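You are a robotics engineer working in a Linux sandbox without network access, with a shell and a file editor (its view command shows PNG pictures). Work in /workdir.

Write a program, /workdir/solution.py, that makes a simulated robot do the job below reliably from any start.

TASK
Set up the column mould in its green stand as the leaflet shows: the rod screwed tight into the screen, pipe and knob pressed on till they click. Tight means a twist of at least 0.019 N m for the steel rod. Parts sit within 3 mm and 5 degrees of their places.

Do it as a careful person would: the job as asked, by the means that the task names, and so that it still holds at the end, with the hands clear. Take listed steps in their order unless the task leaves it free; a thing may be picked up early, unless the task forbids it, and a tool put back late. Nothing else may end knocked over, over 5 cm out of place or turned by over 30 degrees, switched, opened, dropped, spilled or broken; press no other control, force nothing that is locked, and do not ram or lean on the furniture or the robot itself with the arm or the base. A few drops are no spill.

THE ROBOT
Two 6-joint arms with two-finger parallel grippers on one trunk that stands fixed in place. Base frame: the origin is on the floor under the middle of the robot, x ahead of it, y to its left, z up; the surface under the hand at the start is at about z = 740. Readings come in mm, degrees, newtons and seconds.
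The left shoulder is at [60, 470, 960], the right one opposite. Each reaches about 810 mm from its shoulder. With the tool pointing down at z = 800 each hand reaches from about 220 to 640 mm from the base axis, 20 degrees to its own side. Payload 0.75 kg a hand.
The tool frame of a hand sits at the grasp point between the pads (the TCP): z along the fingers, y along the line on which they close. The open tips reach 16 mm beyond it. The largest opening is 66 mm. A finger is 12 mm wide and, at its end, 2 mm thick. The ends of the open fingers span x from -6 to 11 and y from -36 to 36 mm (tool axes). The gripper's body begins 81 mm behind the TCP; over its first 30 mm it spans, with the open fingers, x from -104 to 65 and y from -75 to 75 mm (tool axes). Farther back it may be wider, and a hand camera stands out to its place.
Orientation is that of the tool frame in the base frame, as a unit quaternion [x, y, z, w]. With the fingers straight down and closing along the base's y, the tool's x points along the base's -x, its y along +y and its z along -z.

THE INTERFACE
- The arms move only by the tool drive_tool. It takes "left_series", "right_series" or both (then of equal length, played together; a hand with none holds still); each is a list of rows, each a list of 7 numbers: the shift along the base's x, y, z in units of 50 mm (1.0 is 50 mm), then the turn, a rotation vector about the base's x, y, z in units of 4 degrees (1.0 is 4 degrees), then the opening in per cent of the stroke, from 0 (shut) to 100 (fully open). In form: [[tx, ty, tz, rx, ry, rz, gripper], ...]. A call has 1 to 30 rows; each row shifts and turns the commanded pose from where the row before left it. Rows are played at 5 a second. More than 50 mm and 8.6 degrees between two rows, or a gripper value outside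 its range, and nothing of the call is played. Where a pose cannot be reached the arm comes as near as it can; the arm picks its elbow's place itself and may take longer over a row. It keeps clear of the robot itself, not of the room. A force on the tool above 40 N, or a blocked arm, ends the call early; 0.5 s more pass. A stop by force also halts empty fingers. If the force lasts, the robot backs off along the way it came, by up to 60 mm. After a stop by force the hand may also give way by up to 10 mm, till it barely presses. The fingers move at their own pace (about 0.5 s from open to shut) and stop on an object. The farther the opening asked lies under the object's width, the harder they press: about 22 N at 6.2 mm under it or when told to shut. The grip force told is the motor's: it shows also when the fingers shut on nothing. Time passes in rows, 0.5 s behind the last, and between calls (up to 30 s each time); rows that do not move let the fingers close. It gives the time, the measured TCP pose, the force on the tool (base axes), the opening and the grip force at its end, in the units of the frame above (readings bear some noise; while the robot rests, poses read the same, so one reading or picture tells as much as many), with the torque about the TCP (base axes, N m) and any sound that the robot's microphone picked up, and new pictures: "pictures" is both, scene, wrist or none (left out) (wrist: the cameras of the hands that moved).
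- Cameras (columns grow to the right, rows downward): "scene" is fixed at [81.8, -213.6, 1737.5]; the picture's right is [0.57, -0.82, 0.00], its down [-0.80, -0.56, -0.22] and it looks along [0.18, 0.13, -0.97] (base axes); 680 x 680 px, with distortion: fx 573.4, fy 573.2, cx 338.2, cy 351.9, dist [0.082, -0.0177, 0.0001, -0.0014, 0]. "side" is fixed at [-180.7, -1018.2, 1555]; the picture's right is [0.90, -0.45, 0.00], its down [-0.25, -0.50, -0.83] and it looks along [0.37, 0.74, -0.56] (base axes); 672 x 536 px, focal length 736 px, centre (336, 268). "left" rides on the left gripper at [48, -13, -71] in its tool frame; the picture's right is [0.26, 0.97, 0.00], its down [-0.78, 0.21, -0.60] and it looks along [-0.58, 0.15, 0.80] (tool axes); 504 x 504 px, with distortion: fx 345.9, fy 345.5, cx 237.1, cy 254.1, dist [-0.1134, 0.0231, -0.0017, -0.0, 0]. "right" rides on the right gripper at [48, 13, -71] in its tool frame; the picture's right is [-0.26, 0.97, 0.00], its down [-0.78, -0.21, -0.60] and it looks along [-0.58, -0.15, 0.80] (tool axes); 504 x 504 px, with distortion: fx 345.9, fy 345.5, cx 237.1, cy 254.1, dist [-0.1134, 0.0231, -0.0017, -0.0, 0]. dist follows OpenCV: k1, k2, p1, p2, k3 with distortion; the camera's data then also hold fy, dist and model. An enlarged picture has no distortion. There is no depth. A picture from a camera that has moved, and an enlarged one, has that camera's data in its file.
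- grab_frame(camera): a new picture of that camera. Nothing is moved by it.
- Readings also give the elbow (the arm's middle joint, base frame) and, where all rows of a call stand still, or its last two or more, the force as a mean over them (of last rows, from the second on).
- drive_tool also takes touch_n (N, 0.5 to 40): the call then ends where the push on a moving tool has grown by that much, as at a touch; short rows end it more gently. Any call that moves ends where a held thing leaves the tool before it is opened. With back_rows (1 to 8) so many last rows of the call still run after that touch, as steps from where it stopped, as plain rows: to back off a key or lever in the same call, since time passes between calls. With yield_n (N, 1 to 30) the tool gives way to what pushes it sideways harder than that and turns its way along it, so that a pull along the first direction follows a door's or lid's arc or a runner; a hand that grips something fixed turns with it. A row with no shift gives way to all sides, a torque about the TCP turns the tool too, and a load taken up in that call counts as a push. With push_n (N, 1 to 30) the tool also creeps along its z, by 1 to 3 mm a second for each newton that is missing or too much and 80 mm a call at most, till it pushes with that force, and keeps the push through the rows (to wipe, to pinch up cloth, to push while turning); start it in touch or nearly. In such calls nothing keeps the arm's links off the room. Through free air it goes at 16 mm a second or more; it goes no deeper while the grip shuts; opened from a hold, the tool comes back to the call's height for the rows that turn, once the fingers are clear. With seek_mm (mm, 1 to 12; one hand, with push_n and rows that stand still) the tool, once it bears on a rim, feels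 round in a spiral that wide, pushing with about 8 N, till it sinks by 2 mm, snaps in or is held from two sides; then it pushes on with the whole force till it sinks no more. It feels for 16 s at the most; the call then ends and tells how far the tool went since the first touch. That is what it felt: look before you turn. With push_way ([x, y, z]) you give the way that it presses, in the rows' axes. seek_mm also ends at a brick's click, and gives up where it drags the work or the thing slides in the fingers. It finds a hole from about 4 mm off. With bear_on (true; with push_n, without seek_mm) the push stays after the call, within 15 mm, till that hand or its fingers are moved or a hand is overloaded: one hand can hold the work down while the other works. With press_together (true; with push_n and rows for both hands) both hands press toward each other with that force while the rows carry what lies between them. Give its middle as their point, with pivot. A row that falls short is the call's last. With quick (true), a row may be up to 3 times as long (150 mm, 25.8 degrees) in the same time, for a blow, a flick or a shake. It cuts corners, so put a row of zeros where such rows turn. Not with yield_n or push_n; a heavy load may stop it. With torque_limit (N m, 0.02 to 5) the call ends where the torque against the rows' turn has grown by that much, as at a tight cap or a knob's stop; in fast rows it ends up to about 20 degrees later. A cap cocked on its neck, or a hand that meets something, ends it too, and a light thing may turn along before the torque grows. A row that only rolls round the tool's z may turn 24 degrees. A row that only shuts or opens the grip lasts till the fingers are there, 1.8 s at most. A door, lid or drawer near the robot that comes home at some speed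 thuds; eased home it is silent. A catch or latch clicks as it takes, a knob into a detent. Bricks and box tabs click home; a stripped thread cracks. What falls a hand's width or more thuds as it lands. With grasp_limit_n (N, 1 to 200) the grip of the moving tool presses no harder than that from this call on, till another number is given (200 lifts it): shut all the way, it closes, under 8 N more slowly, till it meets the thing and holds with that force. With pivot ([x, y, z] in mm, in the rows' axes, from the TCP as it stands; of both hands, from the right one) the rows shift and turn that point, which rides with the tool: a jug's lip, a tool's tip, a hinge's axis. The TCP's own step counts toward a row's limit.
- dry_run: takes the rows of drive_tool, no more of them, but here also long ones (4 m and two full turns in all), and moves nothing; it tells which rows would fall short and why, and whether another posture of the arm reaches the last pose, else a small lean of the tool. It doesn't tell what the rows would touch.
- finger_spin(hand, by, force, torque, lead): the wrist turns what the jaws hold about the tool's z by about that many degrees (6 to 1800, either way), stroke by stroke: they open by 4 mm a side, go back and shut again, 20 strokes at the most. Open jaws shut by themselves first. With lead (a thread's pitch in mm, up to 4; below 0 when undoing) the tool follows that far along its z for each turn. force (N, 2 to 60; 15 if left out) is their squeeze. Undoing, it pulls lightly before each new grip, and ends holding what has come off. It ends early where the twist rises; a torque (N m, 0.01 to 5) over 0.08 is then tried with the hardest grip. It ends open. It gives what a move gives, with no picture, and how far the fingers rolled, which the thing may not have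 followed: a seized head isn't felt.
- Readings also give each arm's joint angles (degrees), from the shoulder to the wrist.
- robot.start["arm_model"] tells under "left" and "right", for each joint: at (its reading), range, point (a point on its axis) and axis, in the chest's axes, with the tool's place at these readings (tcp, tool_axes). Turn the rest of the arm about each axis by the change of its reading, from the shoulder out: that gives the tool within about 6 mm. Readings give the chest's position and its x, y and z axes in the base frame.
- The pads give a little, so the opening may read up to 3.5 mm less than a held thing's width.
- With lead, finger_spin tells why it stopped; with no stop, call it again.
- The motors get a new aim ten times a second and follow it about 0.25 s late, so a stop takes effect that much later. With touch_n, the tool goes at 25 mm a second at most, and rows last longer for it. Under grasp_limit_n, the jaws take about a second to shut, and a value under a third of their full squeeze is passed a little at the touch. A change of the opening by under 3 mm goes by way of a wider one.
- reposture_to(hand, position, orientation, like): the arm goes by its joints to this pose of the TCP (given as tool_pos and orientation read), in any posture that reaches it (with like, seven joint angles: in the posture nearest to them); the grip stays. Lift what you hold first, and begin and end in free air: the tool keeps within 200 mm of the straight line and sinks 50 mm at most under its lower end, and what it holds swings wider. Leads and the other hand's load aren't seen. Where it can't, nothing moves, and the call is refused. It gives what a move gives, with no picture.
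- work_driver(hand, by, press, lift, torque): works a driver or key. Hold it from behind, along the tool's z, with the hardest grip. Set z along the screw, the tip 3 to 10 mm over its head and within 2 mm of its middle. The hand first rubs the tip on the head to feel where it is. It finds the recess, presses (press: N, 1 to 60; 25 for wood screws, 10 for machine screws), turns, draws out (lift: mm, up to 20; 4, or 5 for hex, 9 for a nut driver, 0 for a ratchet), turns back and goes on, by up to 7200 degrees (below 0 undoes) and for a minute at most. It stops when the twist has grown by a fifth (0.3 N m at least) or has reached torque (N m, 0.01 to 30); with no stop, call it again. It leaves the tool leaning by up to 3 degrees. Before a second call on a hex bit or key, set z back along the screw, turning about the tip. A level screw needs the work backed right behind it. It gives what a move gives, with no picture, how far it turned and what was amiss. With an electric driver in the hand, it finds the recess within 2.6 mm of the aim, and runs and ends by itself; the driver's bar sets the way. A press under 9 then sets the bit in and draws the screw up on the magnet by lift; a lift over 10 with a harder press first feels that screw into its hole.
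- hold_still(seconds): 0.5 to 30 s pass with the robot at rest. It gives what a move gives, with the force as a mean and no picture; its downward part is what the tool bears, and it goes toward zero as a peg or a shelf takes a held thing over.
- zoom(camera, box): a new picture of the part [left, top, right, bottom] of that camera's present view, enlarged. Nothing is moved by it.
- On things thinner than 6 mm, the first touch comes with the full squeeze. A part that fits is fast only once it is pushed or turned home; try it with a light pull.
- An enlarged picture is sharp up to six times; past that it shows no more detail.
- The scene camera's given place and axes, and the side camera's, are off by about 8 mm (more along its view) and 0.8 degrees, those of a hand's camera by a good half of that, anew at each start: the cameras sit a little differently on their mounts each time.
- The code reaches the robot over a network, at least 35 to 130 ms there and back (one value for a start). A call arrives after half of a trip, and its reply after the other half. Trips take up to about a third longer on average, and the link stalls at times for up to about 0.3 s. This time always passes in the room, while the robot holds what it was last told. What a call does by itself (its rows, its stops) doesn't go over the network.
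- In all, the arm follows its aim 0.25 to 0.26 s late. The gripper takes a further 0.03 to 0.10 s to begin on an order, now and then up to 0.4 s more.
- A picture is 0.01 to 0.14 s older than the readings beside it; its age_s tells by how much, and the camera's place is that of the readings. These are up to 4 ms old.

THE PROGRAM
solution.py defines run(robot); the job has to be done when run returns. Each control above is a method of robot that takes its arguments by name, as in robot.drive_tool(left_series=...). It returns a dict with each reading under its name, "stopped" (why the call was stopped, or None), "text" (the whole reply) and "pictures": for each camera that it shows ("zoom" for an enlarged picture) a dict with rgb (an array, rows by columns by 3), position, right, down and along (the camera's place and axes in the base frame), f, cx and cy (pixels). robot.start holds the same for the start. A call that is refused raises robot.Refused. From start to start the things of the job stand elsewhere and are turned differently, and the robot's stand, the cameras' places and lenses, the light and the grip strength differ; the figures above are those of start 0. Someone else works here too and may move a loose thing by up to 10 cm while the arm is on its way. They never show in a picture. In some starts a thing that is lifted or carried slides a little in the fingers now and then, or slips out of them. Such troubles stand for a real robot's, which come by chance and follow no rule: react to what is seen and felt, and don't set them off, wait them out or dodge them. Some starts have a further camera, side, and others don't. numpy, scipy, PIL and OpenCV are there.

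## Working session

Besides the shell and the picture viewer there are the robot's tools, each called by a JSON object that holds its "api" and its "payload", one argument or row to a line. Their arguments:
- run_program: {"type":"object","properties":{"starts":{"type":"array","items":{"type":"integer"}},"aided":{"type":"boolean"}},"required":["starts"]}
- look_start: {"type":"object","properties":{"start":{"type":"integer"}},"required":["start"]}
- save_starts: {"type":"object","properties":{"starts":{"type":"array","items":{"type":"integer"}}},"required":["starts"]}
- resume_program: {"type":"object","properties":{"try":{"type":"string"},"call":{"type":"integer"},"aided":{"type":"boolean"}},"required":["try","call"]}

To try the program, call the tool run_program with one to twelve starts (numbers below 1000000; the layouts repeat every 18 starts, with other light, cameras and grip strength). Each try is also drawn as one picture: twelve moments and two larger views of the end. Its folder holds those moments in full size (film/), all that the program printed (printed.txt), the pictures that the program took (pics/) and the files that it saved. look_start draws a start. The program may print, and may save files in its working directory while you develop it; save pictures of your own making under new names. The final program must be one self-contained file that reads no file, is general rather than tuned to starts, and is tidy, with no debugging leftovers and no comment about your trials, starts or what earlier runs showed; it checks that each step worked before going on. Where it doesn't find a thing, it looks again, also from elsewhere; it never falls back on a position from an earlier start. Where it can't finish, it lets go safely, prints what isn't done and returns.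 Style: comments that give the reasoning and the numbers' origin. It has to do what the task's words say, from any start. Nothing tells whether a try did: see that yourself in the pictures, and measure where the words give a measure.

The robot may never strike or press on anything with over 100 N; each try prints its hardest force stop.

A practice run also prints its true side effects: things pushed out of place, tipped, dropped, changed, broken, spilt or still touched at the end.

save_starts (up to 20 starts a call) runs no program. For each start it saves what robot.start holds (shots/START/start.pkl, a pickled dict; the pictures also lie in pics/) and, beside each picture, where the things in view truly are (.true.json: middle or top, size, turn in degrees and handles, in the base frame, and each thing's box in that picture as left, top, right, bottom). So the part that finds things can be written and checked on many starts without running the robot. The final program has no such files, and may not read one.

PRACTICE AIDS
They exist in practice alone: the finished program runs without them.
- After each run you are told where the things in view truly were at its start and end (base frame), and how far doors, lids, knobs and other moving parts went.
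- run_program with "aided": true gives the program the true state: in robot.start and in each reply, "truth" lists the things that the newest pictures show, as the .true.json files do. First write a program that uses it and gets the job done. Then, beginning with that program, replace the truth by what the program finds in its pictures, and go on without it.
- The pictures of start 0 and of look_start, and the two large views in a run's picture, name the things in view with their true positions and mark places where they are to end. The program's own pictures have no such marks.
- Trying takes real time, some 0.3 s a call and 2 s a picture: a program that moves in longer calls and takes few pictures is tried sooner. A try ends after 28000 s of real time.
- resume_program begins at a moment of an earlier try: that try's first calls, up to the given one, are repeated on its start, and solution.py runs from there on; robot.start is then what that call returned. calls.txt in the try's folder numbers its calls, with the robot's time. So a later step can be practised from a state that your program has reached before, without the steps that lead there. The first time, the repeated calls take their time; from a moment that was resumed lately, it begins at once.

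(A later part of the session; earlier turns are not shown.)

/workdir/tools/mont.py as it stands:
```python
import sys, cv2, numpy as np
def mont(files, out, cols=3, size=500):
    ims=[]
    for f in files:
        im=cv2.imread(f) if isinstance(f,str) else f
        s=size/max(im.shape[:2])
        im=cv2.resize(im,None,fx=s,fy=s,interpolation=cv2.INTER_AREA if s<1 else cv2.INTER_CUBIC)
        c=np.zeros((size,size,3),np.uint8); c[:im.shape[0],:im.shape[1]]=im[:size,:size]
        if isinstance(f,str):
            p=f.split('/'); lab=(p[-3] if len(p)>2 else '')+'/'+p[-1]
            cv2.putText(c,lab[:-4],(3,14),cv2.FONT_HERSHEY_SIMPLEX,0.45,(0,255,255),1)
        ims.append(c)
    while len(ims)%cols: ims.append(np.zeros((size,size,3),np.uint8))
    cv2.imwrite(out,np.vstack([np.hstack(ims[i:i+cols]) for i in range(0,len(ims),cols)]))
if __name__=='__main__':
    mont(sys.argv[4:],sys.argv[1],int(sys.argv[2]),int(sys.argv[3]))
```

```bash
cd /workdir; cat src/f_job.py; cat tools/dev.py; cat build.sh show.sh pics.sh
```

```text
# ---------------------------------------------------------------- the job

# For each part: what takes it, and the height of its foot in the mould when the two first meet.
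# The guide's hub meets the rod, but the pipe shows their common axis better.
ENTRIES = {"cup": ("stand", 24), "screen": ("cup", 40), "rod": ("screen", 40), "pipe": ("cup", 40),
           "guide": ("pipe", 200), "collar": ("guide", 139), "knob": ("rod", 210)}
# Where a part is tried in turn, from the axis as measured; the chamfers catch about 1.5 mm.
SEARCH = [np.zeros(3)] * 2 + [1.7 * level(a) for a in (0, 180, 90, 270)]


class Job(Bench):

    def driver(self):
        """The arm that fetches and turns the rod."""
        return min(self.arms, key=lambda arm: norm(arm.shoulder - self.things["holder"].foot))

    def prepare(self):
        """Calibrates the hand cameras on the fingers, and the scene camera on a hand's view of the stand."""
        self.survey("holder")
        for arm in self.arms:
            for bearing in (0, 45, -30):
                self.park(bearing)
                if arm.calibrate():
                    break
            else:
                raise Trouble(f"the {arm.side} camera does not make out the fingers")
        if "stand" not in self.things:
            self.survey("stand")
        _, arm, rot, _ = self.plan(self.things["stand"], self.things["stand"], 0)
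        self.overlook(arm, self.things["stand"], rot)
        sighted = self.sight(arm, arm.look(), "stand")
        self.survey("stand")
        self.bias = self.bias + (sighted.foot - self.things["stand"].foot) * [1, 1, 0]

    def draw_stand(self):
        """Slides the stand, too heavy to lift, to where a hand can turn the rod from straight above."""
        self.survey("stand")
        start, places = self.things["stand"].foot, (AREA + self.bias).reshape(-1, 3)

        def off_track(points, ends):
            way = ends - start
            share = np.clip(((points - start) * way).sum(-1) / np.maximum(norm(way) ** 2, 1), 0, 1)
            return norm(points - start - share[..., None] * way) - RADIUS["stand"]

        cost = norm(places - start) / 200 + (np.maximum(95 - self.room.ravel(), 0) / 10) ** 2
        for arm in self.arms:  # pointing down a hand is at ease up to 460 mm, leaning up to 560 mm
            easy = 460 if arm is self.driver() else 560
            cost += (np.maximum(norm((places - arm.shoulder)[:, :2]) - easy, 0) / 60) ** 2
        in_way = {name: off_track(body.foot, places) - FOOTPRINT[name][1] < min(20, norm(body.foot - start) - 135)
                  if name == "holder" else off_track(body.foot, places) - RADIUS[name] < 20
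                  for name, body in self.things.items() if name not in ("stand", "rod")}
        best = np.argmin(cost + sum(blocks * (100 if name == "holder" else 0.7) for name, blocks in in_way.items()))
        goal = Body("stand", places[best], UP)
        if norm(goal.foot - start) < 20:
            return
        for name in [name for name, blocks in in_way.items() if blocks[best]]:
            _, arm, rot, _ = self.plan(self.things[name], self.things[name], 0)
            self.pick(arm, name, rot)
            self.put_down(arm, lambda spots: (np.maximum(160 - off_track(spots, goal.foot), 0) / 50) ** 4)
            self.park()
        _, arm, rot, _ = self.plan(self.things["stand"], goal, 0)
        self.overlook(arm, self.things["stand"], rot)
        stand = self.parts(self.sight(arm, arm.look(), "stand"))["stand"]
        if norm((stand.foot - start)[:2]) > 30:
            raise Trouble("the stand has been moved")
        # Pinching the socket's wall on the leading side lets the stand trail instead of swinging round.
        stand = self.grasp(arm, stand, rot, aside=np.copysign(33.5, (start - goal.foot) @ rot[:, 1]))
        arm.move(arm.pos + (goal.foot - stand.foot) * [1, 1, 0], pace=5)
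        self.things["stand"] = goal
        self.release(arm)
        arm.move(arm.pos + UP * 35, pace=10)
        self.overlook(arm, goal, rot)
        if norm((self.sight(arm, arm.look(), "stand").foot - goal.foot)[:2]) > 30:
            raise Trouble("the stand did not come all the way")

    def fetch(self, name):
        """Picks a part up and brings it over the mould. Gives the arm and the mould as it sees it."""
        for last in (False, True):
            self.survey(name)
            mould = self.mould()
            goal = Body(name, mould.at(SEATS[name]), UP)
            cost, arm, rot, goal_rot = self.plan(self.things[name], goal, HEIGHT[mould.name] + 25 - SEATS[name], self.built)
            cost_alone, other, other_rot, _ = self.plan(self.things[name], self.things[name], 0)
            if last or cost < cost_alone + 12:
                break
            # No one grip suits both ends, so the part is first stood nearer to the stand.
            self.pick(other, name, other_rot)
            self.put_down(other, lambda spots: norm(spots - mould.foot) / 80)
        self.pick(arm, name, rot)
        return arm, self.carry_over(arm, "stand", goal_rot)

    def aim(self, arm, mould):
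        """Measures load and mould closely. Gives the mould, and the axis of the part that takes the load."""
        view = arm.look_closely(mould, arm.from_tool(arm.load))
        self.check_load(arm, view)
        held, taker = arm.from_tool(arm.load), ENTRIES[arm.load.name][0]
        if doubt(arm.view(arm.picture), mould, [held]) < 3:
            mould = measure(view, mould, [held], slack=4, tilt=1)
        parts = self.parts(mould)
        part = parts.pop(taker)
        body, share = fit(arm.look_closely(part), part, [held, *parts.values()],
                          slack=5 if taker == "screen" else 1.2, height=0.5, tilt=0.2)
        shift = mould.offset(body.at(HEIGHT[taker]))[0]
        return mould, mould.moved(shift * (share > GOOD_MATCH))

    def tries(self, arm, mould):
        """Feeds the load on to the mould, anew each time. Yields the axis and the height it got to."""
        name = arm.load.name
        entry = ENTRIES[name][1]
        mould, line = self.aim(arm, mould)
        arm.move(*arm.holding_at(line.at(HEIGHT[mould.name] + 20), arm.rot), pace=10)
        for aside in SEARCH:
            arm.feed(arm.load, line.moved(aside), entry + 7, step=6 if name in ("pipe", "collar") else 3)
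            mould, line = self.aim(arm, mould)
            height = arm.feed(arm.load, line.moved(aside), entry - 5)
            if height < entry - 4 and not arm.clicked:
                arm.feed(arm.load, line, SEATS[name] - 8, step=4)
            self.check_load(arm, arm.look_closely(arm.from_tool(arm.load)))
            yield line, line.offset(arm.from_tool(arm.load).foot)[1]
            arm.move(*arm.holding_at(line.at(entry + 18), arm.rot), pace=5)
        raise Trouble(f"the {name} does not go in")

    def inspect(self, arm, name, above=2.5, aside=3, tilt=5):
        """Backs off from a part just let go, and checks that it sits within these limits of its seat."""
        rot = arm.rot
        arm.move(arm.pos + UP * 30, pace=8)
        mould = self.mould()
        part = Body(name, mould.at(SEATS[name]), UP)
        arm.set_grip(STROKE)
        self.things[name] = part
        self.travel(arm, self.viewpoint(arm, part.at(HEIGHT[name]) - rot @ OVERVIEW, rot, mould, [part]), rot)
        mould = self.sight(arm, arm.look(), "stand", [part])
        part = Body(name, mould.at(SEATS[name]), UP)
        part = measure(arm.look_closely(part), part, self.parts(mould).values(), slack=8)
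        off, height = mould.offset(part.foot)
        print("inspect", name, off, height - SEATS[name], angle(part.axis, UP))
        if norm(off) > aside or height > SEATS[name] + above or angle(part.axis, UP) > tilt:
            raise Trouble(f"the {name} does not sit in its place")
        del self.things[name]
        self.built.append(name)

    def lay_in(self, name):
        """Feeds a part in until it is past the rim that it could catch on; it is still held then."""
        arm, mould = self.fetch(name)
        for line, height in self.tries(arm, mould):
            if height < SEATS[name] + (10 if name == "pipe" else 7 if name == "knob" else 4):
                return arm, line

    def seat(self, name):
        arm, _ = self.lay_in(name)
        self.release(arm, gap=9)
        self.inspect(arm, name, aside=5 if name == "screen" else 3)

    def screw(self, arm, held, line, degrees, force):
        """Rolls the rod clockwise, pressing it down. Gives the mean twist (N m)."""
        twists = []
        for _ in range(int(degrees / 39)):
            arm.nudge(held, line, press=0.6 * (force - arm.push()), roll=39)
            twists.append(arm.reply[arm.side + "_torque"][2])
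        return np.mean(twists)

    def start_rod(self):
        """Starts the rod's thread. It is not let go till the screen hangs on it, or it might topple."""
        arm, mould = self.fetch("rod")
        for line, _ in self.tries(arm, mould):
            rot = arm.rot
            self.screw(arm, arm.load, line, 120, force=4)
            arm.move(arm.pos + UP * 14, pace=3)
            self.check_load(arm, arm.look_closely(arm.from_tool(arm.load)))
            parts, rod = self.parts(line), arm.from_tool(arm.load)
            view = arm.look_closely(parts["cup"])
            cup = measure(view, parts["cup"], [parts["stand"], parts["screen"], rod], slack=6)
            hanging = Body("screen", rod.at(-21), rod.axis)
            screen = measure(view, hanging.moved(UP * -5), [cup, rod], slack=6, height=10)
            print("lift test", cup.offset(screen.foot), cup.offset(hanging.foot))
            if norm(screen.foot - hanging.foot) < cup.offset(screen.foot)[1] - 4:
                break
            arm.move(*arm.holding_at(rod.foot, rot), pace=5)
        arm.feed(arm.load, cup, 10)
        self.release(arm, gap=18)
        arm.move(arm.pos + UP * 45, pace=8)
        self.built.append("rod")

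    def from_above(self):
        """Takes the driver's hand over the mould. Gives the arm, its tool axes, and the parts."""
        self.survey("stand")
        arm = self.driver()
        rot = downward(heading(self.things["stand"].foot - arm.shoulder))
        arm.grip = STROKE
        self.travel(arm, self.mould().at(HEIGHT[self.mould().name] + 35) - rot @ PINCH, rot)
        return arm, rot, self.parts(self.sight(arm, arm.look(), "stand"))

    def tighten_rod(self):
        """Turns the rod, stroke by stroke, till the screen turns along against the cup's friction."""
        arm, rot, parts = self.from_above()
        arm.true_roll()
        arm.roll_to(-155)
        arm.grip = 26
        arm.move(parts["rod"].at(HEIGHT["rod"] + 18) - arm.rot @ PINCH, pace=8)
        rod, jaws, twists = parts["rod"], Body("rod", PINCH, -UP), []
        for stroke in range(11):
            rod = measure(arm.look_closely(rod), rod, [parts["screen"]], slack=7, height=2, tilt=1.5)
            self.pinch(arm, rod, GRIPS["rod"][0])
            rod = Body("rod", np.r_[arm.from_tool(jaws).foot[:2], parts["rod"].foot[2]], UP)
            arm.feed(jaws, rod, GRIPS["rod"][0] - 12)
            twists.append(self.screw(arm, jaws, rod, 160 - arm.q[5], force=4 if stroke < 7 else 6))
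            print("twists", np.array(twists).round(3).tolist())
            self.release(arm, gap=20)
            arm.move(arm.pos + UP * 12, pace=4)
            if stroke >= 6 and twists[-1] > min(twists) + 0.03:
                arm.move(arm.pos + UP * 35, pace=8)
                arm.roll_to(0)
                return
            arm.roll_to(-155)
        raise Trouble("the rod's twist does not rise")

    def seat_pipe(self):
        arm, line = self.lay_in("pipe")
        self.pipe_clicked = arm.clicked
        self.release(arm)
        self.inspect(arm, "pipe", above=8, tilt=7)

    def press_pipe(self):
        """Presses the pipe home, after easing the screen to the middle: the pipe may stand on its rim."""
        if self.pipe_clicked:
            return
        arm, rot, parts = self.from_above()
        pipe = measure(arm.look_closely(parts["pipe"]), parts["pipe"], [parts["rod"], parts["cup"]], slack=10)
        rod = self.grasp(arm, parts["rod"], rot, [pipe])
        held, lifted = arm.to_tool(rod), arm.pos + UP * 6
        for i in range(14):
            arm.move(lifted + level(60 * i) * min(0.6 * i, 4), rot, pace=2)
        arm.feed(held, parts["cup"], 10, force=1)
        self.release(arm, gap=STROKE)
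        arm.move(pipe.at(128) - rot @ PINCH, rot, pace=6)
        pipe = measure(arm.look_closely(pipe), parts["pipe"], [parts["rod"], parts["cup"]], slack=10)
        self.pinch(arm, pipe, 106)
        arm.feed(arm.to_tool(pipe), pipe, -10, force=15, step=3)
        clicked = arm.clicked
        self.release(arm)
        arm.move(arm.pos + UP * 115, pace=10)
        if not clicked:
            raise Trouble("the pipe did not click")

    def press_knob(self):
        arm, line = self.lay_in("knob")
        if not arm.clicked:
            arm.feed(arm.load, arm.from_tool(arm.load), -15, force=25, step=3)
        if not arm.clicked:
            print("NO CLICK")
        self.release(arm)
        self.inspect(arm, "knob")

    def recover(self):
        """Gets the hands empty and clear, whatever they were doing."""
        for arm in self.arms:
            if not arm.load or arm.width < GRIPS[arm.load.name][1] - 6:
                self.release(arm, gap=12)
            rise = 45
            if "stand" in self.things and norm(self.mould().offset(arm.pos)[0]) < 50:
                lowest = min(arm.pos[2], arm.from_tool(arm.load).foot[2]) if arm.load else arm.pos[2]
                rise = TABLE + HEIGHT[self.mould().name] + 40 - lowest
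            if rise > 0 and arm.pos[2] < 1030:
                arm.move(arm.pos + UP * rise, pace=8)
            if arm.load:
                self.put_down(arm)


def run(robot):
    job = Job(robot)
    steps = [("finding the stand", job.prepare),
             ("bringing the stand within reach", job.draw_stand),
             ("the cup in the stand", lambda: job.seat("cup")),
             ("the screen in the cup", lambda: job.seat("screen")),
             ("the rod in the screen", job.start_rod),
             ("the rod screwed tight", job.tighten_rod),
             ("the pipe in the cup", job.seat_pipe),
             ("the pipe pressed home", job.press_pipe),
             ("the guide on the pipe", lambda: job.seat("guide")),
             ("the collar in the guide", lambda: job.seat("collar")),
             ("the knob pressed on", job.press_knob)]
    failures = 0
    while steps and failures < 6:
        try:
            if failures:
                job.recover()
            steps[0][1]()
            print("Done:", steps.pop(0)[0])
            failures = 0
        except (Trouble, robot.Refused) as trouble:
            failures += 1
            print(f"Trouble with {steps[0][0]}: {trouble}")
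    try:
        job.recover()
        job.park()
    except (Trouble, robot.Refused) as trouble:
        print("Trouble getting clear:", trouble)
    if steps:
        print("Not done:", "; ".join(name for name, _ in steps))

# ================= development hooks (not in the final program)
import pickle, time, os, builtins, traceback
np.set_printoptions(precision=1, suppress=True, linewidth=200)
DEV = dict(calls=0, base=0, t=0, stop=None, troubles=0, max_troubles=4)
_out = open('out.txt', 'w')
class Halt(BaseException): pass
def log(*a):
    builtins.print(f"[{DEV['calls']}]", *a, file=_out, flush=True)
def print(*a):
    log(*a, f"(t={DEV['t']})")
    s = ' '.join(map(str, a))
    if s.startswith('Trouble with'):
        log(''.join(traceback.format_exc().splitlines(True)[3::2][:-1]).replace('  File "', '').replace('\n', ' | ')[-400:] if False else [f.name for f in traceback.extract_tb(__import__('sys').exc_info()[2]) if f.name != 'w'])
        DEV['troubles'] += 1
        if DEV['troubles'] > DEV['max_troubles']: raise Halt()
    if DEV['stop'] and s.startswith('Done: ' + DEV['stop']): raise Halt()
def truth(r):
    return {t['name'].split()[-1]: t for t in r.get('truth', [])}
def tbody(T, n):
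    return Body(n, np.array([*T[n]['centre'][:2], T[n]['foot_top_z'][0]], float), UP)
def tstr(*names):
    T = DEV.get('T', {})
    return '; '.join(f"{n} {T[n]['centre'][:2]} z{T[n]['foot_top_z'][0]} t{T[n]['tilt']} y{T[n]['yaw']}" for n in names if n in T)
def draw(view, body, others, im):
    p, t, o = visible_edges(view, body, others)
    if len(p):
        px, nr = view.normals(p, t); off, st = view.edges_along(px, nr, 2)
        for a, g, k in zip(px, (st / (1 + (off / .8) ** 2)).max(1) > 0.15, o):
            cv2.circle(im, tuple(np.rint(a * 16).astype(int)), 12 if k else 6, (255, 255, 0) if g else (255, 0, 255), -1, cv2.LINE_AA, 4)
    return int(o.sum())
def canvas(view):
    return (255 * (view.rgb[..., ::-1] / 255) ** 0.7).astype(np.uint8).copy()
_fit = fit
def fit(view, guess, others=(), *a, **k):
    others = list(others)
    body, share = _fit(view, guess, others, *a, **k)
    if view.pos[2] > 1400: return body, share
    if not hasattr(view, 'im'):
        view.im = canvas(view); view.tag = f"v{DEV['calls']:04d}"; view.fits = []
        if os.path.exists(view.tag + '.jpg'): view.tag += 'b'
    n = draw(view, body, others, view.im); cv2.imwrite(view.tag + '.jpg', view.im)
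    pack = lambda b: (b.name, b.foot, b.axis)
    view.fits.append((pack(guess), [pack(o) for o in others], a, k, pack(body), share))
    pickle.dump(dict(png=cv2.imencode('.png', view.rgb)[1], blind=cv2.imencode('.png', view.blind)[1], fits=view.fits,
                     **{n: getattr(view, n) for n in ('pos', 'axes', 'f', 'centre', 'dist')}), open(view.tag + '.pkl', 'wb'))
    log(f"   fit {body.name} {body.foot} tilt {np.degrees(body.axis[:2])} q {share:.2f} n {n} moved {body.foot - guess.foot} | {tstr('stand' if 'mould' in body.name else body.name)}")
    return body, share
class Spy:
    def __init__(self, robot):
        self._r = robot; self.start = robot.start; self.Refused = robot.Refused; self.last = robot.start; DEV['T'] = truth(robot.start)
    def __getattr__(self, name):
        f = getattr(self._r, name)
        def call(**k):
            DEV['calls'] += 1
            r = f(**k); self.last = r; DEV['t'] = r.get('time', DEV['t']); DEV['T'] = truth(r) or DEV['T']
            ex = [l for l in r['text'].split('\n') if not l.startswith(('left_', 'right_', 'left joints', 'right joints', 'chest', 'time'))]
            if name in ('grab_frame', 'zoom'): ex = [l for l in ex if 'heard' in l]
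            if ex or r.get('stopped'): log(f"   !! {name} stopped={r.get('stopped')}", ex)
            if name == 'grab_frame' and k['camera'] == 'scene':
                pickle.dump(dict(pic={**r['pictures']['scene'], 'rgb': cv2.imencode('.png', r['pictures']['scene']['rgb'])[1]}, T=truth(r)), open(f"s{DEV['calls']:04d}.pkl", 'wb'))
            return r
        return call
def hook(cls, name, after):
    f = getattr(cls, name)
    def w(self, *a, **k):
        r = f(self, *a, **k); after(self, r, *a, **k); return r
    setattr(cls, name, w)
def _nudge(a, r, held, line, *x, **k):
    o, h = line.offset(a.from_tool(held).foot)
    log(f"      . {held.name} miss {o[:2]} h {h:.1f} tilt {angle(a.from_tool(held).axis, line.axis):.1f} push {a.push():.1f} F {np.array(a.reply[a.side + '_ft_force'])} Tz {a.reply[a.side + '_torque'][2]} w {a.width} | {tstr(held.name, *(['screen'] if k.get('roll') else []))}")
hook(Arm, 'nudge', _nudge)
hook(Arm, 'feed', lambda a, r, held, line, height, *x, **k: log(f"  feed {held.name} to {height}: {r:.1f} miss {line.offset(a.from_tool(held).foot)[0][:2]} push {a.push():.1f} | {tstr(held.name)}"))
hook(Arm, 'follow', lambda a, r, poses, *x, **k: log(f"      . move {a.side} {a.pos} err {a.pos - poses[-1][0]} {norm(turn_of(a.rot @ poses[-1][1].T)):.1f} F {np.array(a.reply[a.side + '_ft_force'])}"))
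hook(Arm, 'set_grip', lambda a, r, w: log(f"  grip {a.side} {w:.0f} -> {a.width}"))
hook(Arm, 'level_by', lambda a, r, b: log(f"  skew {a.side} {turn_of(a.skew)}"))
hook(Arm, 'calibrate', lambda a, r: log(f"  calibrate {a.side} {r} {a.camera_place}"))
hook(Bench, 'plan', lambda s, r, a, b, *x, **k: log(f"  plan {a.name} {a.foot[:2]}->{b.foot[:2]} {r[1].side} cost {r[0]:.1f} lean {angle(r[2][:, 2], -UP):.0f} yaws {heading(r[2][:, 1]) - 90 - heading(a.foot - r[1].shoulder):.0f} {heading(r[3][:, 1]) - 90 - heading(b.foot - r[1].shoulder):.0f}"))
hook(Bench, 'viewpoint', lambda s, r, arm, pos, rot, body, others=(): log(f"  viewpoint {r - pos} doubt {doubt(arm.view(arm.picture, (r, rot)), body, [*others] + ([arm.load.moved(r, rot)] if arm.load else [])):.2f}"))
hook(Bench, 'check_load', lambda s, r, arm, v: log(f"  load {arm.load.name} pinch {arm.load.offset(PINCH)[0]} h {arm.load.offset(PINCH)[1]:.1f} axis {np.degrees(np.arcsin(arm.load.axis[:2]))} w {arm.width}"))
hook(Bench, 'survey', lambda s, r, w: log("  survey", w, 'bias', s.bias[:2], {n: (b.foot[:2] - (DEV['T'][n]['centre'][:2] if n in DEV['T'] else 0)).round().astype(int).tolist() for n, b in s.things.items()}))
def state(job):
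    pack = lambda b: b and (b.name, b.foot.tolist(), b.axis.tolist())
    return dict(calls=DEV['calls'], things={n: pack(b) for n, b in job.things.items()}, built=job.built, bias=job.bias.tolist(),
                extra={k: v for k, v in vars(job).items() if isinstance(v, (bool, int, float, set))},
                arms=[dict(load=pack(a.load), grip=a.grip, **{k: getattr(a, k).tolist() for k in ('aim', 'skew', 'camera_place', 'camera_axes')}) for a in job.arms])
_init = Job.__init__
def _job_init(job, robot):
    _init(job, robot); DEV['job'] = job
    S = DEV.get('resume')
    if S:
        unpack = lambda b: b and Body(b[0], np.array(b[1]), np.array(b[2]))
        DEV['calls'] = S['calls']
        job.things = {n: unpack(b) for n, b in S['things'].items()}; job.built = S['built']; job.bias = np.array(S['bias']); vars(job).update(S['extra'])
        for a, d in zip(job.arms, S['arms']):
            a.load, a.grip = unpack(d['load']), d['grip']
            for k in ('aim', 'skew', 'camera_place', 'camera_axes'): setattr(a, k, np.array(d[k]))
            a.read(robot.start); a.look()
Job.__init__ = _job_init
_print = print
def print(*a):
    if a[0] == 'Done:':
        DEV['done'] = DEV.get('done', 0) + 1
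        open(f"state{DEV['done']}.txt", 'w').write(repr({**state(DEV['job']), 'done': DEV['done']}).replace('np.float64', '').replace('np.', ''))
    _print(*a)
_run = run
def run(robot):
    DEV['done'] = DEV.get('resume', {}).get('done', 0)
    try: _run(Spy(robot))
    except Halt: log('HALT')
    except Exception: log(traceback.format_exc()); builtins.print('EXC')
    builtins.print('done', DEV['done'], 'troubles', DEV['troubles'], 'calls', DEV['calls'], 't', DEV['t'], 'cpu', round(time.process_time()))
#!/bin/bash
# usage: ./build.sh ["python lines"] ; env RESUME=runs/x/stateN.txt
cat src/[a-z]_*.py | sed 's/^    failures = 0$/    failures = 0; del steps[:DEV["done"]]/' > solution.py
cat tools/dev.py >> solution.py
[ -n "$RESUME" ] && echo "DEV['resume'] = $(cat $RESUME)" >> solution.py && grep -o "'calls': [0-9]*" $RESUME
echo "$1" >> solution.py
python3 -m py_compile solution.py
#!/bin/bash
# ./show.sh dir [from call] [to call] ; env V=1 shows moves
d=$(ls -d runs/$1* | tail -1); echo $d
awk -v a=${2:-0} -v b=${3:-99999} '{ if (match($0,/^\[[0-9]+\]/)) n=substr($0,2,RLENGTH-2)+0; if (n>=a && n<=b) print }' $d/out.txt | ( [ -n "$V" ] && cat || grep -v '\]       \. ' ) | sed 's/  */ /g' | cut -c1-${W:-200}
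#!/bin/bash
# ./pics.sh dir cols size calls...
d=$(ls -d runs/$1* | tail -1); c=$2; s=$3; shift 3
python3 tools/mont.py tmp/a.png $c $s $(for n in "$@"; do ls $d/v$(printf %04d $n)*.jpg; done)
```

```bash
cd /workdir; ls runs | tail -12; grep -h -E "Done|Trouble" runs/035_start16/out.txt runs/035_start6/out.txt runs/035_start1/out.txt | cut -c1-150; ls runs/035_start16 | head -20; head -5 runs/035_start16/calls.txt | cut -c1-300; nproc
```

```text
031_start9
032_start1
032_start11
032_start3
032_start5
032_start8
032_start9
033_start6
034_start6
035_start1
035_start16
035_start6
[20] Done: finding the stand (t=31.1)
[28] Trouble with bringing the stand within reach: the stand is not seen where it should be (t=46.9)
[60] Done: bringing the stand within reach (t=95.5)
[115] Done: the cup in the stand (t=164.4)
[164] Trouble with the screen in the cup: the screen is not seen in the fingers (t=222.4)
[241] Done: the screen in the cup (t=315.4)
[353] Done: the rod in the screen (t=435.3)
[553] Done: the rod screwed tight (t=738.2)
[636] Done: the pipe in the cup (t=824.9)
[690] Trouble with the pipe pressed home: the pipe is not seen where it should be (t=898.3)
[20] Done: finding the stand (t=33.1)
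[36] Trouble with bringing the stand within reach: the fingers missed the collar (t=57.1)
[112] Done: bringing the stand within reach (t=161.4)
[166] Done: the cup in the stand (t=222.3)
[220] Trouble with the screen in the cup: the screen does not sit in its place (t=283.8)
[245] Trouble with the screen in the cup: the screen is not seen near its place (t=322.2)
[22] Done: finding the stand (t=36.4)
[84] Done: bringing the stand within reach (t=123.2)
[142] Done: the cup in the stand (t=190.8)
[192] Trouble with the screen in the cup: the screen is not seen in the fingers (t=246.9)
[278] Done: the screen in the cup (t=351.5)
[307] Trouble with the rod in the screen: the mould to screen is not seen where it should be (t=389.4)
[327] Trouble with the rod in the screen: the rod could not be put down (t=410.9)
calls.txt
film
film.png
out.txt
pics
printed.txt
s0008.pkl
s0020.pkl
s0021.pkl
s0039.pkl
s0065.pkl
s0121.pkl
s0186.pkl
s0247.pkl
s0358.pkl
s0558.pkl
s0642.pkl
solution.py
state1.txt
state2.txt
1 1.9 s drive_tool
2 3.9 s drive_tool
3 5.0 s drive_tool
4 6.5 s drive_tool
5 8.5 s drive_tool
2
```

```bash
cd /workdir; V=1 W=170 ./show.sh 035_start16 0 135
```

```text
runs/035_start16
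[1] . move left [ 343.5 317.3 1031.6] err [ 0.4 -0.5 3.7] 0.2 F [11.7 -7.6 5.1]
[2] . move left [ 319.2 469.7 1042.3] err [-0.7 -0.3 2.3] 0.7 F [11.1 -1.2 1.9]
[3] . move left [ 319. 470.9 1039.4] err [-0.9 0.9 -0.6] 0.3 F [1.9 0.9 7. ]
[4] . move right [ 341.4 -136.9 1017.6] err [ 0.5 0.8 -1.7] 0.6 F [11.7 15.4 5.3]
[5] . move right [ 329.4 -305.3 1034.1] err [-1. -1.5 4.4] 0.8 F [11.2 7.8 4.5]
[6] . move right [ 319.7 -472.1 1041.3] err [-0.2 -2.1 1.3] 0.6 F [11. 1.4 2.2]
[7] . move right [ 320.1 -470.1 1039.2] err [ 0.2 -0.1 -0.8] 0.4 F [11.3 -0.8 5. ]
[8] survey holder bias [0. 0.] {'holder': [5, 9], 'stand': [6, 8], 'cup': [6, 7], 'screen': [6, 6], 'pipe': [4, 7], 'guide': [6, 12], 'collar': [6, 5], 'knob': [4, 8], 'r
[9] calibrate left True [ 47.9 -15.6 -74.5]
[10] calibrate right True [ 47.4 16.7 -70.4]
[10] plan stand [365. -15.]->[365. -15.] right cost 0.5 lean 20 yaws 0 0
[11] . move right [ 267. -347.7 980.4] err [-2.1 -1.1 -0.5] 0.5 F [ 0.1 -0.3 5.6]
[12] . move right [ 261.6 -203.2 903.9] err [-6.4 -2.4 -7.1] 1.2 F [-5.1 -9.2 0.2]
[13] . move right [331.7 -59.2 832.5] err [-4.6 -1.5 -8.5] 1.0 F [-7.9 -9.3 2. ]
[14] . move right [336.7 -57.4 837.1] err [ 0.4 0.3 -3.9] 0.5 F [ 0. 0.5 -6.2]
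[15] fit mould to stand [358.9 -21.3 740. ] tilt [-0.1 0.2] q 0.95 n 166 moved [-6.1 -6.3 -0. ] | stand [359.0, -23.0] z740.0 t0 y-81.0
[15] skew right [0.2 0.1 0. ]
[16] . move right [ 280.9 -173.4 904.3] err [5. 3.1 7.5] 1.3 F [ 6.1 10.6 -4.7]
[17] . move right [ 264.3 -324.8 970.1] err [ 1.1 -3. 1.7] 1.1 F [ 3. 4.5 -6. ]
[18] . move right [ 322.2 -470.6 1035.6] err [ 2.3 -0.6 -4.4] 1.4 F [-10. 1.2 -6.4]
[19] . move right [ 320.9 -470.7 1041.7] err [ 1. -0.7 1.7] 0.3 F [10.2 -0.3 3.6]
[20] survey stand bias [0. 0.] {'holder': [5, 9], 'stand': [7, 9], 'cup': [6, 7], 'screen': [6, 6], 'pipe': [4, 7], 'guide': [5, 12], 'collar': [6, 5], 'knob': [4, 8], 'r
[20] Done: finding the stand (t=31.1)
[21] survey stand bias [-6.9 -6.6] {'holder': [-2, 2], 'stand': [0, 2], 'cup': [-1, 1], 'screen': [0, -1], 'pipe': [-3, 0], 'guide': [-2, 6], 'collar': [-1, -2], 'knob': 
[21] plan stand [358.7 -21. ]->[278.1 -51.6] right cost 0.4 lean 15 yaws 0 0
[22] . move right [ 267.7 -347.4 983.3] err [-1.2 0.1 -0.6] 0.5 F [ 0.1 -1.3 6.6]
[23] . move right [ 261.9 -205.4 909. ] err [-4.9 -3.7 -5.6] 0.9 F [-5.5 -9.8 0.6]
[24] . move right [329.2 -57.6 836.1] err [-4.8 0.4 -9.1] 0.7 F [ -8. -10.8 1.2]
[25] . move right [334.4 -58.1 841.2] err [ 0.4 -0.1 -4. ] 0.7 F [-1.7 -1.1 -7.3]
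[26] fit mould to stand [359. -21.1 740.3] tilt [-0.1 -0. ] q 1.00 n 177 moved [ 0.3 -0.1 0.3] | stand [359.0, -23.0] z740.0 t0 y-81.0
[26] skew right [ 0.2 0.2 -0. ]
[27] . move right [330.2 -5. 790.2] err [-0.8 -2.4 -3.5] 0.2 F [ -5.5 -13.2 4.2]
[28] fit stand [354.3 -23. 737.8] tilt [-0.1 -0.1] q 0.08 n 116 moved [-4.5 -1.8 -2.4] | stand [293.0, -30.0] z740.0 t0 y-81.0
[28] Trouble with bringing the stand within reach: the stand is not seen where it should be (t=46.9)
[28] ['run', 'draw_stand', 'grasp', 'measure']
[29] . move left [ 318.2 470.6 1035.5] err [-0.8 -0.3 -3.9] 0.5 F [-1. 0.4 0.1]
[30] grip left 66 -> 66.1
[31] . move right [330.6 -3.7 790.5] err [0.4 1.3 0.3] 0.4 F [-4.8 -8.2 3.6]
[32] grip right 46 -> 46.3
[33] . move right [328.8 -5.6 792.1] err [ -1.7 -1.8 -11.9] 1.1 F [ 0.2 2.1 -9.1]
[34] . move right [328.3 -29. 826.3] err [-0. 1. -5.8] 0.8 F [ 8.5 16.5 -5.1]
[35] . move right [ 326.5 -176.5 886.8] err [1. 0.2 3.4] 0.6 F [ 8.9 10.5 -3.9]
[36] . move right [ 325.4 -324.4 964.2] err [ 2.7 -1.1 2.5] 0.7 F [10.8 7.4 -0.8]
[37] . move right [ 320. -470.3 1036.7] err [ 0.1 -0.3 -3.3] 0.9 F [ 2.1 2.4 -7. ]
[38] . move right [ 320.5 -470.1 1040.5] err [ 0.6 -0.1 0.5] 0.3 F [ 1.8 1.9 -7.7]
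[39] survey stand bias [-6.9 -6.6] {'holder': [-1, 2], 'stand': [0, 3], 'cup': [-1, 1], 'screen': [0, -1], 'pipe': [-3, 0], 'guide': [-1, 5], 'collar': [-1, -2], 'knob': 
[39] plan stand [293.1 -26.6]->[278.1 -51.6] right cost 0.1 lean 5 yaws -0 0
[40] . move right [ 307.2 -348.7 984. ] err [-1.2 -1.3 -1. ] 0.3 F [-1.6 -1.3 5. ]
[41] . move right [ 290.8 -201. 913.2] err [-3. -0.8 -5.2] 0.7 F [ -7. -10. -0.7]
[42] . move right [277.9 -53.7 845.3] err [-1.3 -0.8 -6.4] 0.4 F [ -6.9 -13. 1.4]
[43] . move right [278.1 -52.5 849. ] err [-1.1 0.4 -2.7] 0.6 F [ 1.5 3.3 -5.7]
[44] fit mould to stand [293.3 -28.1 740.8] tilt [-0. 0.] q 0.96 n 168 moved [ 0.2 -1.5 0.8] | stand [293.0, -30.0] z740.0 t0 y-81.0
[44] skew right [ 0.2 0.2 -0. ]
[45] . move right [263.4 -13.1 792.4] err [-1.1 -2.5 -1.6] 0.5 F [ -5. -13.2 4.1]
[46] fit stand [293.3 -26.9 741.1] tilt [-0.2 -0.1] q 0.98 n 110 moved [0.1 1.1 0.4] | stand [293.0, -30.0] z740.0 t0 y-81.0
[47] . stand miss [-0.6 -1.9] h 36.7 tilt 0.0 push 0.0 F [ -4.3 -12.9 4. ] Tz 0.0 w 34.1 | stand [293.0, -30.0] z740.0 t0 y-81.0
[48] . stand miss [-0.3 -0.3] h 32.4 tilt 0.0 push 0.3 F [ -4.7 -12.4 4.4] Tz -0.05 w 34.1 | stand [293.0, -30.0] z740.0 t0 y-81.0
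[49] . stand miss [0.3 1.5] h 30.2 tilt 0.4 push 1.4 F [-2.1 -6.1 5.9] Tz -0.03 w 34.1 | stand [293.0, -30.0] z740.0 t0 y-81.0
[50] . stand miss [0.7 2.8] h 27.8 tilt 0.8 push 0.8 F [0.9 1.9 5.6] Tz 0.01 w 34.1 | stand [293.0, -30.0] z740.0 t0 y-81.0
[51] . stand miss [0.2 1.5] h 24.3 tilt 0.4 push -0.5 F [1.2 1.4 4.3] Tz 0.01 w 34.1 | stand [293.0, -30.0] z740.0 t0 y-81.0
[52] . stand miss [-0.6 0.1] h 21.0 tilt 0.4 push 0.4 F [1.5 3.4 5.2] Tz -0.01 w 34.1 | stand [293.0, -30.0] z740.0 t0 y-81.0
[52] feed stand to 21: 21.0 miss [-0.6 0.1] push 0.4 | stand [293.0, -30.0] z740.0 t0 y-81.0
[53] grip right 0 -> 7.7
[54] . move right [251.1 -31.3 772.8] err [2.3 3.1 0. ] 1.3 F [11.2 20.8 -8.5]
[55] . move right [251. -31.3 772.8] err [-0.1 0. 0. ] 0.4 F [ 9.6 18.7 -3.5]
[56] grip right 34 -> 33.5
[57] . move right [249. -35.3 806.1] err [-2.2 -4.3 -1.6] 1.5 F [ 0. -0.6 -8.9]
[58] . move right [264.8 -76.4 849.9] err [ 0.6 1.5 -1.8] 0.5 F [ 7. 14.9 -3.8]
[59] . move right [263.9 -78.8 849.5] err [-0.3 -0.9 -2.2] 0.4 F [ 6.5 13.4 -3.1]
[60] fit mould to stand [281.4 -45.9 740.7] tilt [0. 0.] q 0.99 n 168 moved [3.3 5.6 0.7] | stand [282.0, -48.0] z740.0 t0 y-74.0
[60] skew right [ 0.3 0.2 -0. ]
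[60] Done: bringing the stand within reach (t=95.5)
[61] . move right [ 278.9 -176. 900.6] err [1. 0.6 3.5] 1.0 F [ 7.5 11.9 -3.3]
[62] . move right [ 300.1 -323.9 970. ] err [ 1.2 -0.6 1.4] 0.8 F [10.3 7.3 -0.3]
[63] . move right [ 321.1 -471.1 1037.5] err [ 1.2 -1.1 -2.5] 0.7 F [-8.8 1.3 -5.7]
[64] . move right [ 319.7 -470.5 1041. ] err [-0.2 -0.5 1. ] 0.4 F [ 6.3 -0.9 -2. ]
[65] survey cup bias [-6.9 -6.6] {'holder': [-1, 2], 'stand': [0, 2], 'cup': [-1, 1], 'screen': [0, -1], 'pipe': [-3, 0], 'guide': [-1, 5], 'collar': [-1, -2], 'knob': [-
[65] plan cup [269. 114.5]->[282.5 -46. ] left cost 0.7 lean 15 yaws -15 0
[65] plan cup [269. 114.5]->[269. 114.5] left cost 0.0 lean 0 yaws 0 0
[66] . move left [ 309.1 425.9 1010.8] err [-0.4 0. 2.3] 0.2 F [11. -0.8 4.3]
[67] . move left [279.4 292.8 925.8] err [-3.9 1.1 -1.9] 0.6 F [ 1.8 -0.2 6.6]
[68] . move left [253.3 161.7 839. ] err [-3.8 4.2 -7.8] 1.4 F [-5.8 10.8 2.6]
[69] . move left [257.7 156. 847.6] err [ 0.6 -1.5 0.8] 0.4 F [ 0.4 1.9 -9. ]
[70] fit cup [269.8 105.4 744. ] tilt [-0. 3.1] q 0.99 n 129 moved [ 0.1 -1.8 4. ] | cup [270.0, 114.0] z740.0 t0 y130.0
[70] skew left [3.1 0. 0. ]
[71] . move left [267.4 114.1 792.4] err [-2.4 3. -4.4] 0.6 F [-5.6 9.5 4.4]
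[72] fit cup [271.6 113.2 742.6] tilt [-0.5 -0.5] q 0.83 n 179 moved [1.9 2.1 1.2] | cup [270.0, 114.0] z740.0 t0 y130.0
[73] . cup miss [-3.5 -0.1] h 34.1 tilt 0.1 push -0.8 F [-6.5 9.5 4.7] Tz -0.12 w 66.1 | cup [270.0, 114.0] z740.0 t0 y130.0
[74] . cup miss [-2.3 -0.6] h 30.0 tilt 0.1 push -0.9 F [-6.8 8.2 4.8] Tz -0.1 w 66.1 | cup [270.0, 114.0] z740.0 t0 y130.0
[75] . cup miss [-1.3 -1. ] h 26.4 tilt 0.2 push -1.2 F [-5.9 7.6 4.6] Tz -0.1 w 66.1 | cup [270.0, 114.0] z740.0 t0 y130.0
[76] . cup miss [ 0.2 -0.6] h 22.0 tilt 0.3 push -0.9 F [-4.2 5.4 5.1] Tz -0.1 w 66.1 | cup [270.0, 114.0] z740.0 t0 y130.0
[77] . cup miss [-0.1 0.7] h 18.2 tilt 0.2 push -0.5 F [-5.5 7.5 5.6] Tz -0.13 w 66.1 | cup [270.0, 114.0] z740.0 t0 y130.0
[77] feed cup to 18: 18.2 miss [-0.1 0.7] push -0.5 | cup [270.0, 114.0] z740.0 t0 y130.0
[78] grip left 0 -> 57.4
[79] . move left [272.8 113.2 794.1] err [ 0.5 0.4 -3. ] 0.3 F [ 0.6 0.5 -8.6]
[80] fit cup [273.1 112.7 764.2] tilt [-0.5 -0.6] q 0.85 n 147 moved [ 1. -1.2 -0.3] | cup [272.0, 115.0] z762.0 t0 y131.0
[80] load cup pinch [ 0.9 -0. -0.2] h 18.5 axis [-14.7 -0.9] w 57.4
[80] viewpoint [0. 0. 0.] doubt 0.13
[81] . move left [274.2 92.7 829.6] err [ 0. 2.1 -4.5] 0.6 F [-6.9 12.5 -0.1]
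[82] . move left [280.6 -43.1 823.5] err [ -1.7 2. -10.6] 1.1 F [-6.9 16.9 0.4]
[83] . move left [281.4 -45.9 815.6] err [-0.9 -0.8 -3.3] 0.3 F [-4.1 6.3 3.7]
[84] fit cup [281.7 -46.7 785.6] tilt [-0.1 -0.2] q 0.78 n 132 moved [ 0.1 -0.1 -0.2] | cup [284.0, -43.0] z783.0 t1 y140.0
[84] load cup pinch [ 1. -0.1 -0.3] h 18.6 axis [-14.6 -0.9] w 57.4
[84] fit mould to stand [278.2 -51.7 742.2] tilt [1.1 0.3] q 0.74 n 71 moved [-4.3 -5.7 2.2] | stand [282.0, -48.0] z740.0 t0 y-74.0
[84] skew left [ 3.4 -1.1 0. ]
[85] fit cup [282.3 -46.5 785.6] tilt [-1.2 -0.5] q 0.87 n 133 moved [0. 0. 0.] | cup [284.0, -43.0] z783.0 t1 y140.0
[85] load cup pinch [ 1. -0.1 -0.3] h 18.6 axis [-14.6 -0.9] w 57.4
[85] fit mould to stand [279.3 -51.2 742.3] tilt [ 0. -0.] q 0.86 n 71 moved [-0.3 0.1 0.3] | stand [282.0, -48.0] z740.0 t0 y-74.0
[86] fit stand [279.3 -51.2 742.4] tilt [ 0. -0.] q 0.85 n 72 moved [-0.1 0. 0.1] | stand [282.0, -48.0] z740.0 t0 y-74.0
[87] . move left [278.3 -49.2 815.1] err [-0.7 1.1 -1.3] 0.5 F [-8.5 16.8 1.1]
[88] . cup miss [-0.6 1.5] h 40.2 tilt 0.3 push -0.6 F [-7.8 16.9 2.1] Tz -0.03 w 57.4 | cup [281.0, -46.0] z780.0 t0 y139.0
[89] . cup miss [-0.7 1.3] h 36.5 tilt 0.5 push -0.8 F [-7.6 15.7 2.2] Tz -0.03 w 57.4 | cup [281.0, -46.0] z776.0 t1 y139.0
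[90] . cup miss [-0.4 1. ] h 34.3 tilt 0.5 push -1.4 F [-7.6 15.5 1.6] Tz -0.06 w 57.4 | cup [281.0, -47.0] z774.0 t1 y139.0
[91] . cup miss [-0.1 0.4] h 30.5 tilt 0.5 push 0.2 F [-6.7 12.8 3.7] Tz -0.04 w 57.4 | cup [281.0, -47.0] z770.0 t1 y139.0
[91] feed cup to 31: 30.5 miss [-0.1 0.4] push 0.2 | cup [281.0, -47.0] z770.0 t1 y139.0
[92] fit cup [279.1 -50.7 772.9] tilt [ 0.3 -0.7] q 0.81 n 133 moved [-0.1 0.1 0. ] | cup [281.0, -47.0] z770.0 t1 y139.0
[92] load cup pinch [ 1. -0.1 -0.3] h 18.6 axis [-14.7 -0.9] w 57.4
[92] fit mould to stand [279.4 -51.5 742.2] tilt [-0. -0.] q 0.90 n 73 moved [ 0.1 -0.3 -0.1] | stand [282.0, -48.0] z740.0 t0 y-74.0
[93] fit stand [279.1 -51.1 742.1] tilt [-0. -0.] q 0.89 n 71 moved [-0.3 0.3 -0.1] | stand [282.0, -48.0] z740.0 t0 y-74.0
[94] . cup miss [ 0.8 -1.4] h 30.7 tilt 0.3 push -0.1 F [-4.3 6.9 3.8] Tz -0.03 w 57.4 | cup [282.0, -49.0] z770.0 t0 y139.0
[95] . cup miss [ 1.5 -3. ] h 30.5 tilt 0.3 push -0.6 F [-0.2 -2. 3.9] Tz -0.07 w 57.4 | cup [282.0, -50.0] z770.0 t0 y139.0
[96] . cup miss [ 0.7 -1.4] h 27.0 tilt 0.3 push -0.5 F [ 2.5 -6.5 4.4] Tz -0.04 w 57.4 | cup [282.0, -49.0] z767.0 t0 y139.0
[97] . cup miss [ 0.7 -0.8] h 25.3 tilt 0.3 push -1.0 F [ 1.3 -2. 3.5] Tz 0.03 w 57.4 | cup [281.0, -48.0] z765.0 t0 y139.0
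[98] . cup miss [ 0.9 -0.2] h 24.4 tilt 0.2 push 0.6 F [ 1. -1.9 5.3] Tz -0.02 w 57.4 | cup [282.0, -48.0] z764.0 t0 y139.0
[99] . cup miss [1. 0.4] h 22.3 tilt 0.3 push -0.3 F [ 1.6 -4.5 4.4] Tz 0.02 w 57.4 | cup [281.0, -47.0] z762.0 t0 y139.0
[100] . cup miss [1. 0.3] h 21.1 tilt 0.3 push 0.1 F [ 1.8 -3.9 4.8] Tz -0.08 w 57.4 | cup [281.0, -47.0] z761.0 t0 y139.0
[101] . cup miss [0.6 0.6] h 20.1 tilt 0.2 push -0.8 F [-3.5 11.1 3. ] Tz 0.01 w 57.4 | cup [281.0, -47.0] z760.0 t0 y139.0
[102] . cup miss [0.7 0.3] h 19.2 tilt 0.2 push 1.3 F [-2.9 6.3 5.6] Tz -0.04 w 57.4 | cup [281.0, -47.0] z759.0 t0 y139.0
[102] feed cup to 19: 19.2 miss [0.7 0.3] push 1.3 | cup [281.0, -47.0] z759.0 t0 y139.0
[103] . cup miss [0.6 0.3] h 17.1 tilt 0.2 push 1.4 F [-1.3 3.5 5.9] Tz -0.03 w 57.4 | cup [281.0, -47.0] z757.0 t0 y139.0
[104] . cup miss [0.6 0.5] h 14.6 tilt 0.2 push 1.1 F [-0.1 0.4 5.7] Tz -0.08 w 57.4 | cup [281.0, -47.0] z754.0 t0 y139.0
[105] . cup miss [0.5 0.4] h 13.8 tilt 0.2 push 6.9 F [ 1.4 -0.5 12.1] Tz -0.09 w 57.4 | cup [281.0, -47.0] z754.0 t0 y139.0
[106] . cup miss [0.5 0.3] h 13.7 tilt 0.2 push 8.5 F [ 0.4 2.2 13.8] Tz -0.09 w 57.4 | cup [281.0, -47.0] z754.0 t0 y139.0
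[106] feed cup to 6: 13.7 miss [0.5 0.3] push 8.5 | cup [281.0, -47.0] z754.0 t0 y139.0
[107] fit cup [279.5 -50.6 756.1] tilt [-0.2 -0.2] q 0.74 n 147 moved [-0.1 0.2 0.2] | cup [281.0, -47.0] z754.0 t0 y139.0
[107] fit cup [278.3 -48.9 759.4] tilt [ 6.2 -9.4] q 0.52 n 133 moved [ 0.2 -1.7 3.2] | cup [281.0, -47.0] z754.0 t0 y139.0
[107] fit cup [278.7 -52.3 752.6] tilt [-4.1 12. ] q 0.43 n 141 moved [-2.4 2.1 -3.9] | cup [281.0, -47.0] z754.0 t0 y139.0
[107] load cup pinch [ 0.8 -0. -0.2] h 18.4 axis [-15. -0.9] w 57.4
[108] . move left [278.9 -50.1 786.3] err [-0.3 -0.1 0.4] 0.2 F [-0.2 2.6 -1.3]
[109] grip left 66 -> 65.9
[110] . move left [276.9 -48.3 810.9] err [-1.3 1.3 -5.1] 0.5 F [-1. 3.6 -7.2]
[111] grip left 66 -> 65.9
[111] viewpoint [0. 0. 0.] doubt 0.22
[112] . move left [262.8 -12.3 860.2] err [-0.4 -1.5 -1.5] 0.3 F [ 7.3 -16.9 -2.2]
[113] . move left [263.4 -10.1 859.4] err [ 0.2 0.7 -2.3] 0.4 F [ 6.3 -16.9 -2.4]
[114] fit mould to stand [278.9 -52.6 740.4] tilt [-0.6 0.6] q 0.85 n 126 moved [-0.7 -1.3 0.4] | stand [281.0, -48.0] z740.0 t0 y-74.0
[114] skew left [ 3.9 -0.5 0. ]
[115] fit cup [277.2 -49.9 755.8] tilt [ 0.7 -0.8] q 0.85 n 142 moved [-0.5 1.5 1.9] | cup [281.0, -47.0] z754.0 t0 y139.0
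[115] inspect cup [-0.5 1.5 0. ] 1.9267942800794255 1.0230792744549493 (t=164.4)
[115] Done: the cup in the stand (t=164.4)
[116] . move left [266.1 14.8 868.3] err [-0.3 -0.4 -0.6] 0.4 F [ 6.9 -15.7 -2.4]
[117] . move left [284.6 166.3 930. ] err [ 0.4 -0.5 4.1] 0.6 F [ 9.1 -11.3 -1.8]
[118] . move left [304.7 320.2 983.8] err [2.6 1.8 0.8] 0.4 F [10.1 -7.4 0.9]
[119] . move left [ 317.8 469.1 1035.3] err [-2.1 -0.9 -4.7] 1.4 F [-10.7 -1.1 -7.9]
[120] . move left [ 319.8 471.8 1039.9] err [-0.1 1.8 -0.1] 0.6 F [ 1.1 -0.2 -6.5]
[121] survey screen bias [-6.9 -6.6] {'holder': [-1, 2], 'stand': [1, 2], 'screen': [0, -1], 'pipe': [-3, 0], 'guide': [-1, 5], 'collar': [-1, -2], 'knob': [-3, 1], 'rod'
[121] plan screen [390.6 120.9]->[282.5 -46. ] left cost 1.1 lean 20 yaws 0 0
[121] plan screen [390.6 120.9]->[390.6 120.9] left cost 1.5 lean 25 yaws 45 45
[122] . move left [ 326.9 426.9 1014.6] err [ 2. -0.1 3.4] 1.0 F [4.5 0.9 6.3]
[123] . move left [336.6 293.7 921.4] err [-3.4 1.1 -3.7] 0.7 F [-0.4 1.5 4.9]
[124] . move left [349.5 160.4 831.5] err [-5.7 2.1 -7.5] 1.0 F [-7.5 9.1 3.5]
[125] . move left [355.5 156.3 839.7] err [ 0.3 -2. 0.7] 0.4 F [-0.5 1.5 -8.5]
[126] fit screen [397.3 123.9 741.8] tilt [ 1.9 -3.1] q 0.95 n 58 moved [ 4. -2.4 1.8] | screen [391.0, 122.0] z740.0 t0 y-98.0
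[126] skew left [ 0.8 -2.4 0.1]
[127] . move left [398.9 122.8 790.7] err [-0.9 3.5 -5.8] 0.7 F [-9.7 10.9 2.1]
[128] fit screen [394.7 119.8 741.9] tilt [-2.7 2. ] q 0.87 n 111 moved [-5.8 1.2 -3.2] | screen [391.0, 122.0] z740.0 t0 y-98.0
[129] . screen miss [ 6.7 -0.1] h 35.5 tilt 0.2 push -0.2 F [0.4 3. 5.2] Tz 0.04 w 39.9 | screen [391.0, 122.0] z740.0 t0 y-98.0
[130] . screen miss [ 4.7 -1.6] h 33.5 tilt 0.6 push -0.9 F [ 4.5 -2. 4.6] Tz -0.01 w 39.9 | screen [391.0, 122.0] z740.0 t0 y-98.0
[131] . screen miss [2.1 0.3] h 29.6 tilt 0.1 push -0.6 F [ 4.1 -1.6 4.9] Tz -0.01 w 39.9 | screen [391.0, 122.0] z740.0 t0 y-98.0
[132] . screen miss [0.7 0.6] h 25.7 tilt 0.1 push -0.9 F [ 3.3 -1.8 4.6] Tz -0.02 w 39.9 | screen [391.0, 122.0] z740.0 t0 y-98.0
[133] . screen miss [-1. 0.2] h 20.9 tilt 0.2 push -0.6 F [-0.7 0.1 4.8] Tz -0.02 w 39.9 | screen [391.0, 122.0] z740.0 t0 y-98.0
[134] . screen miss [-2.3 0.9] h 16.0 tilt 0.4 push -0.8 F [-1.1 -0.2 4.6] Tz -0.07 w 39.9 | screen [391.0, 122.0] z740.0 t0 y-98.0
[135] . screen miss [-3.2 1.7] h 14.1 tilt 0.6 push -1.3 F [-6. 5. 4.1] Tz -0.07 w 39.9 | screen [391.0, 122.0] z740.0 t0 y-98.0
[135] feed screen to 15: 14.1 miss [-3.2 1.7] push -1.3 | screen [391.0, 122.0] z740.0 t0 y-98.0
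```

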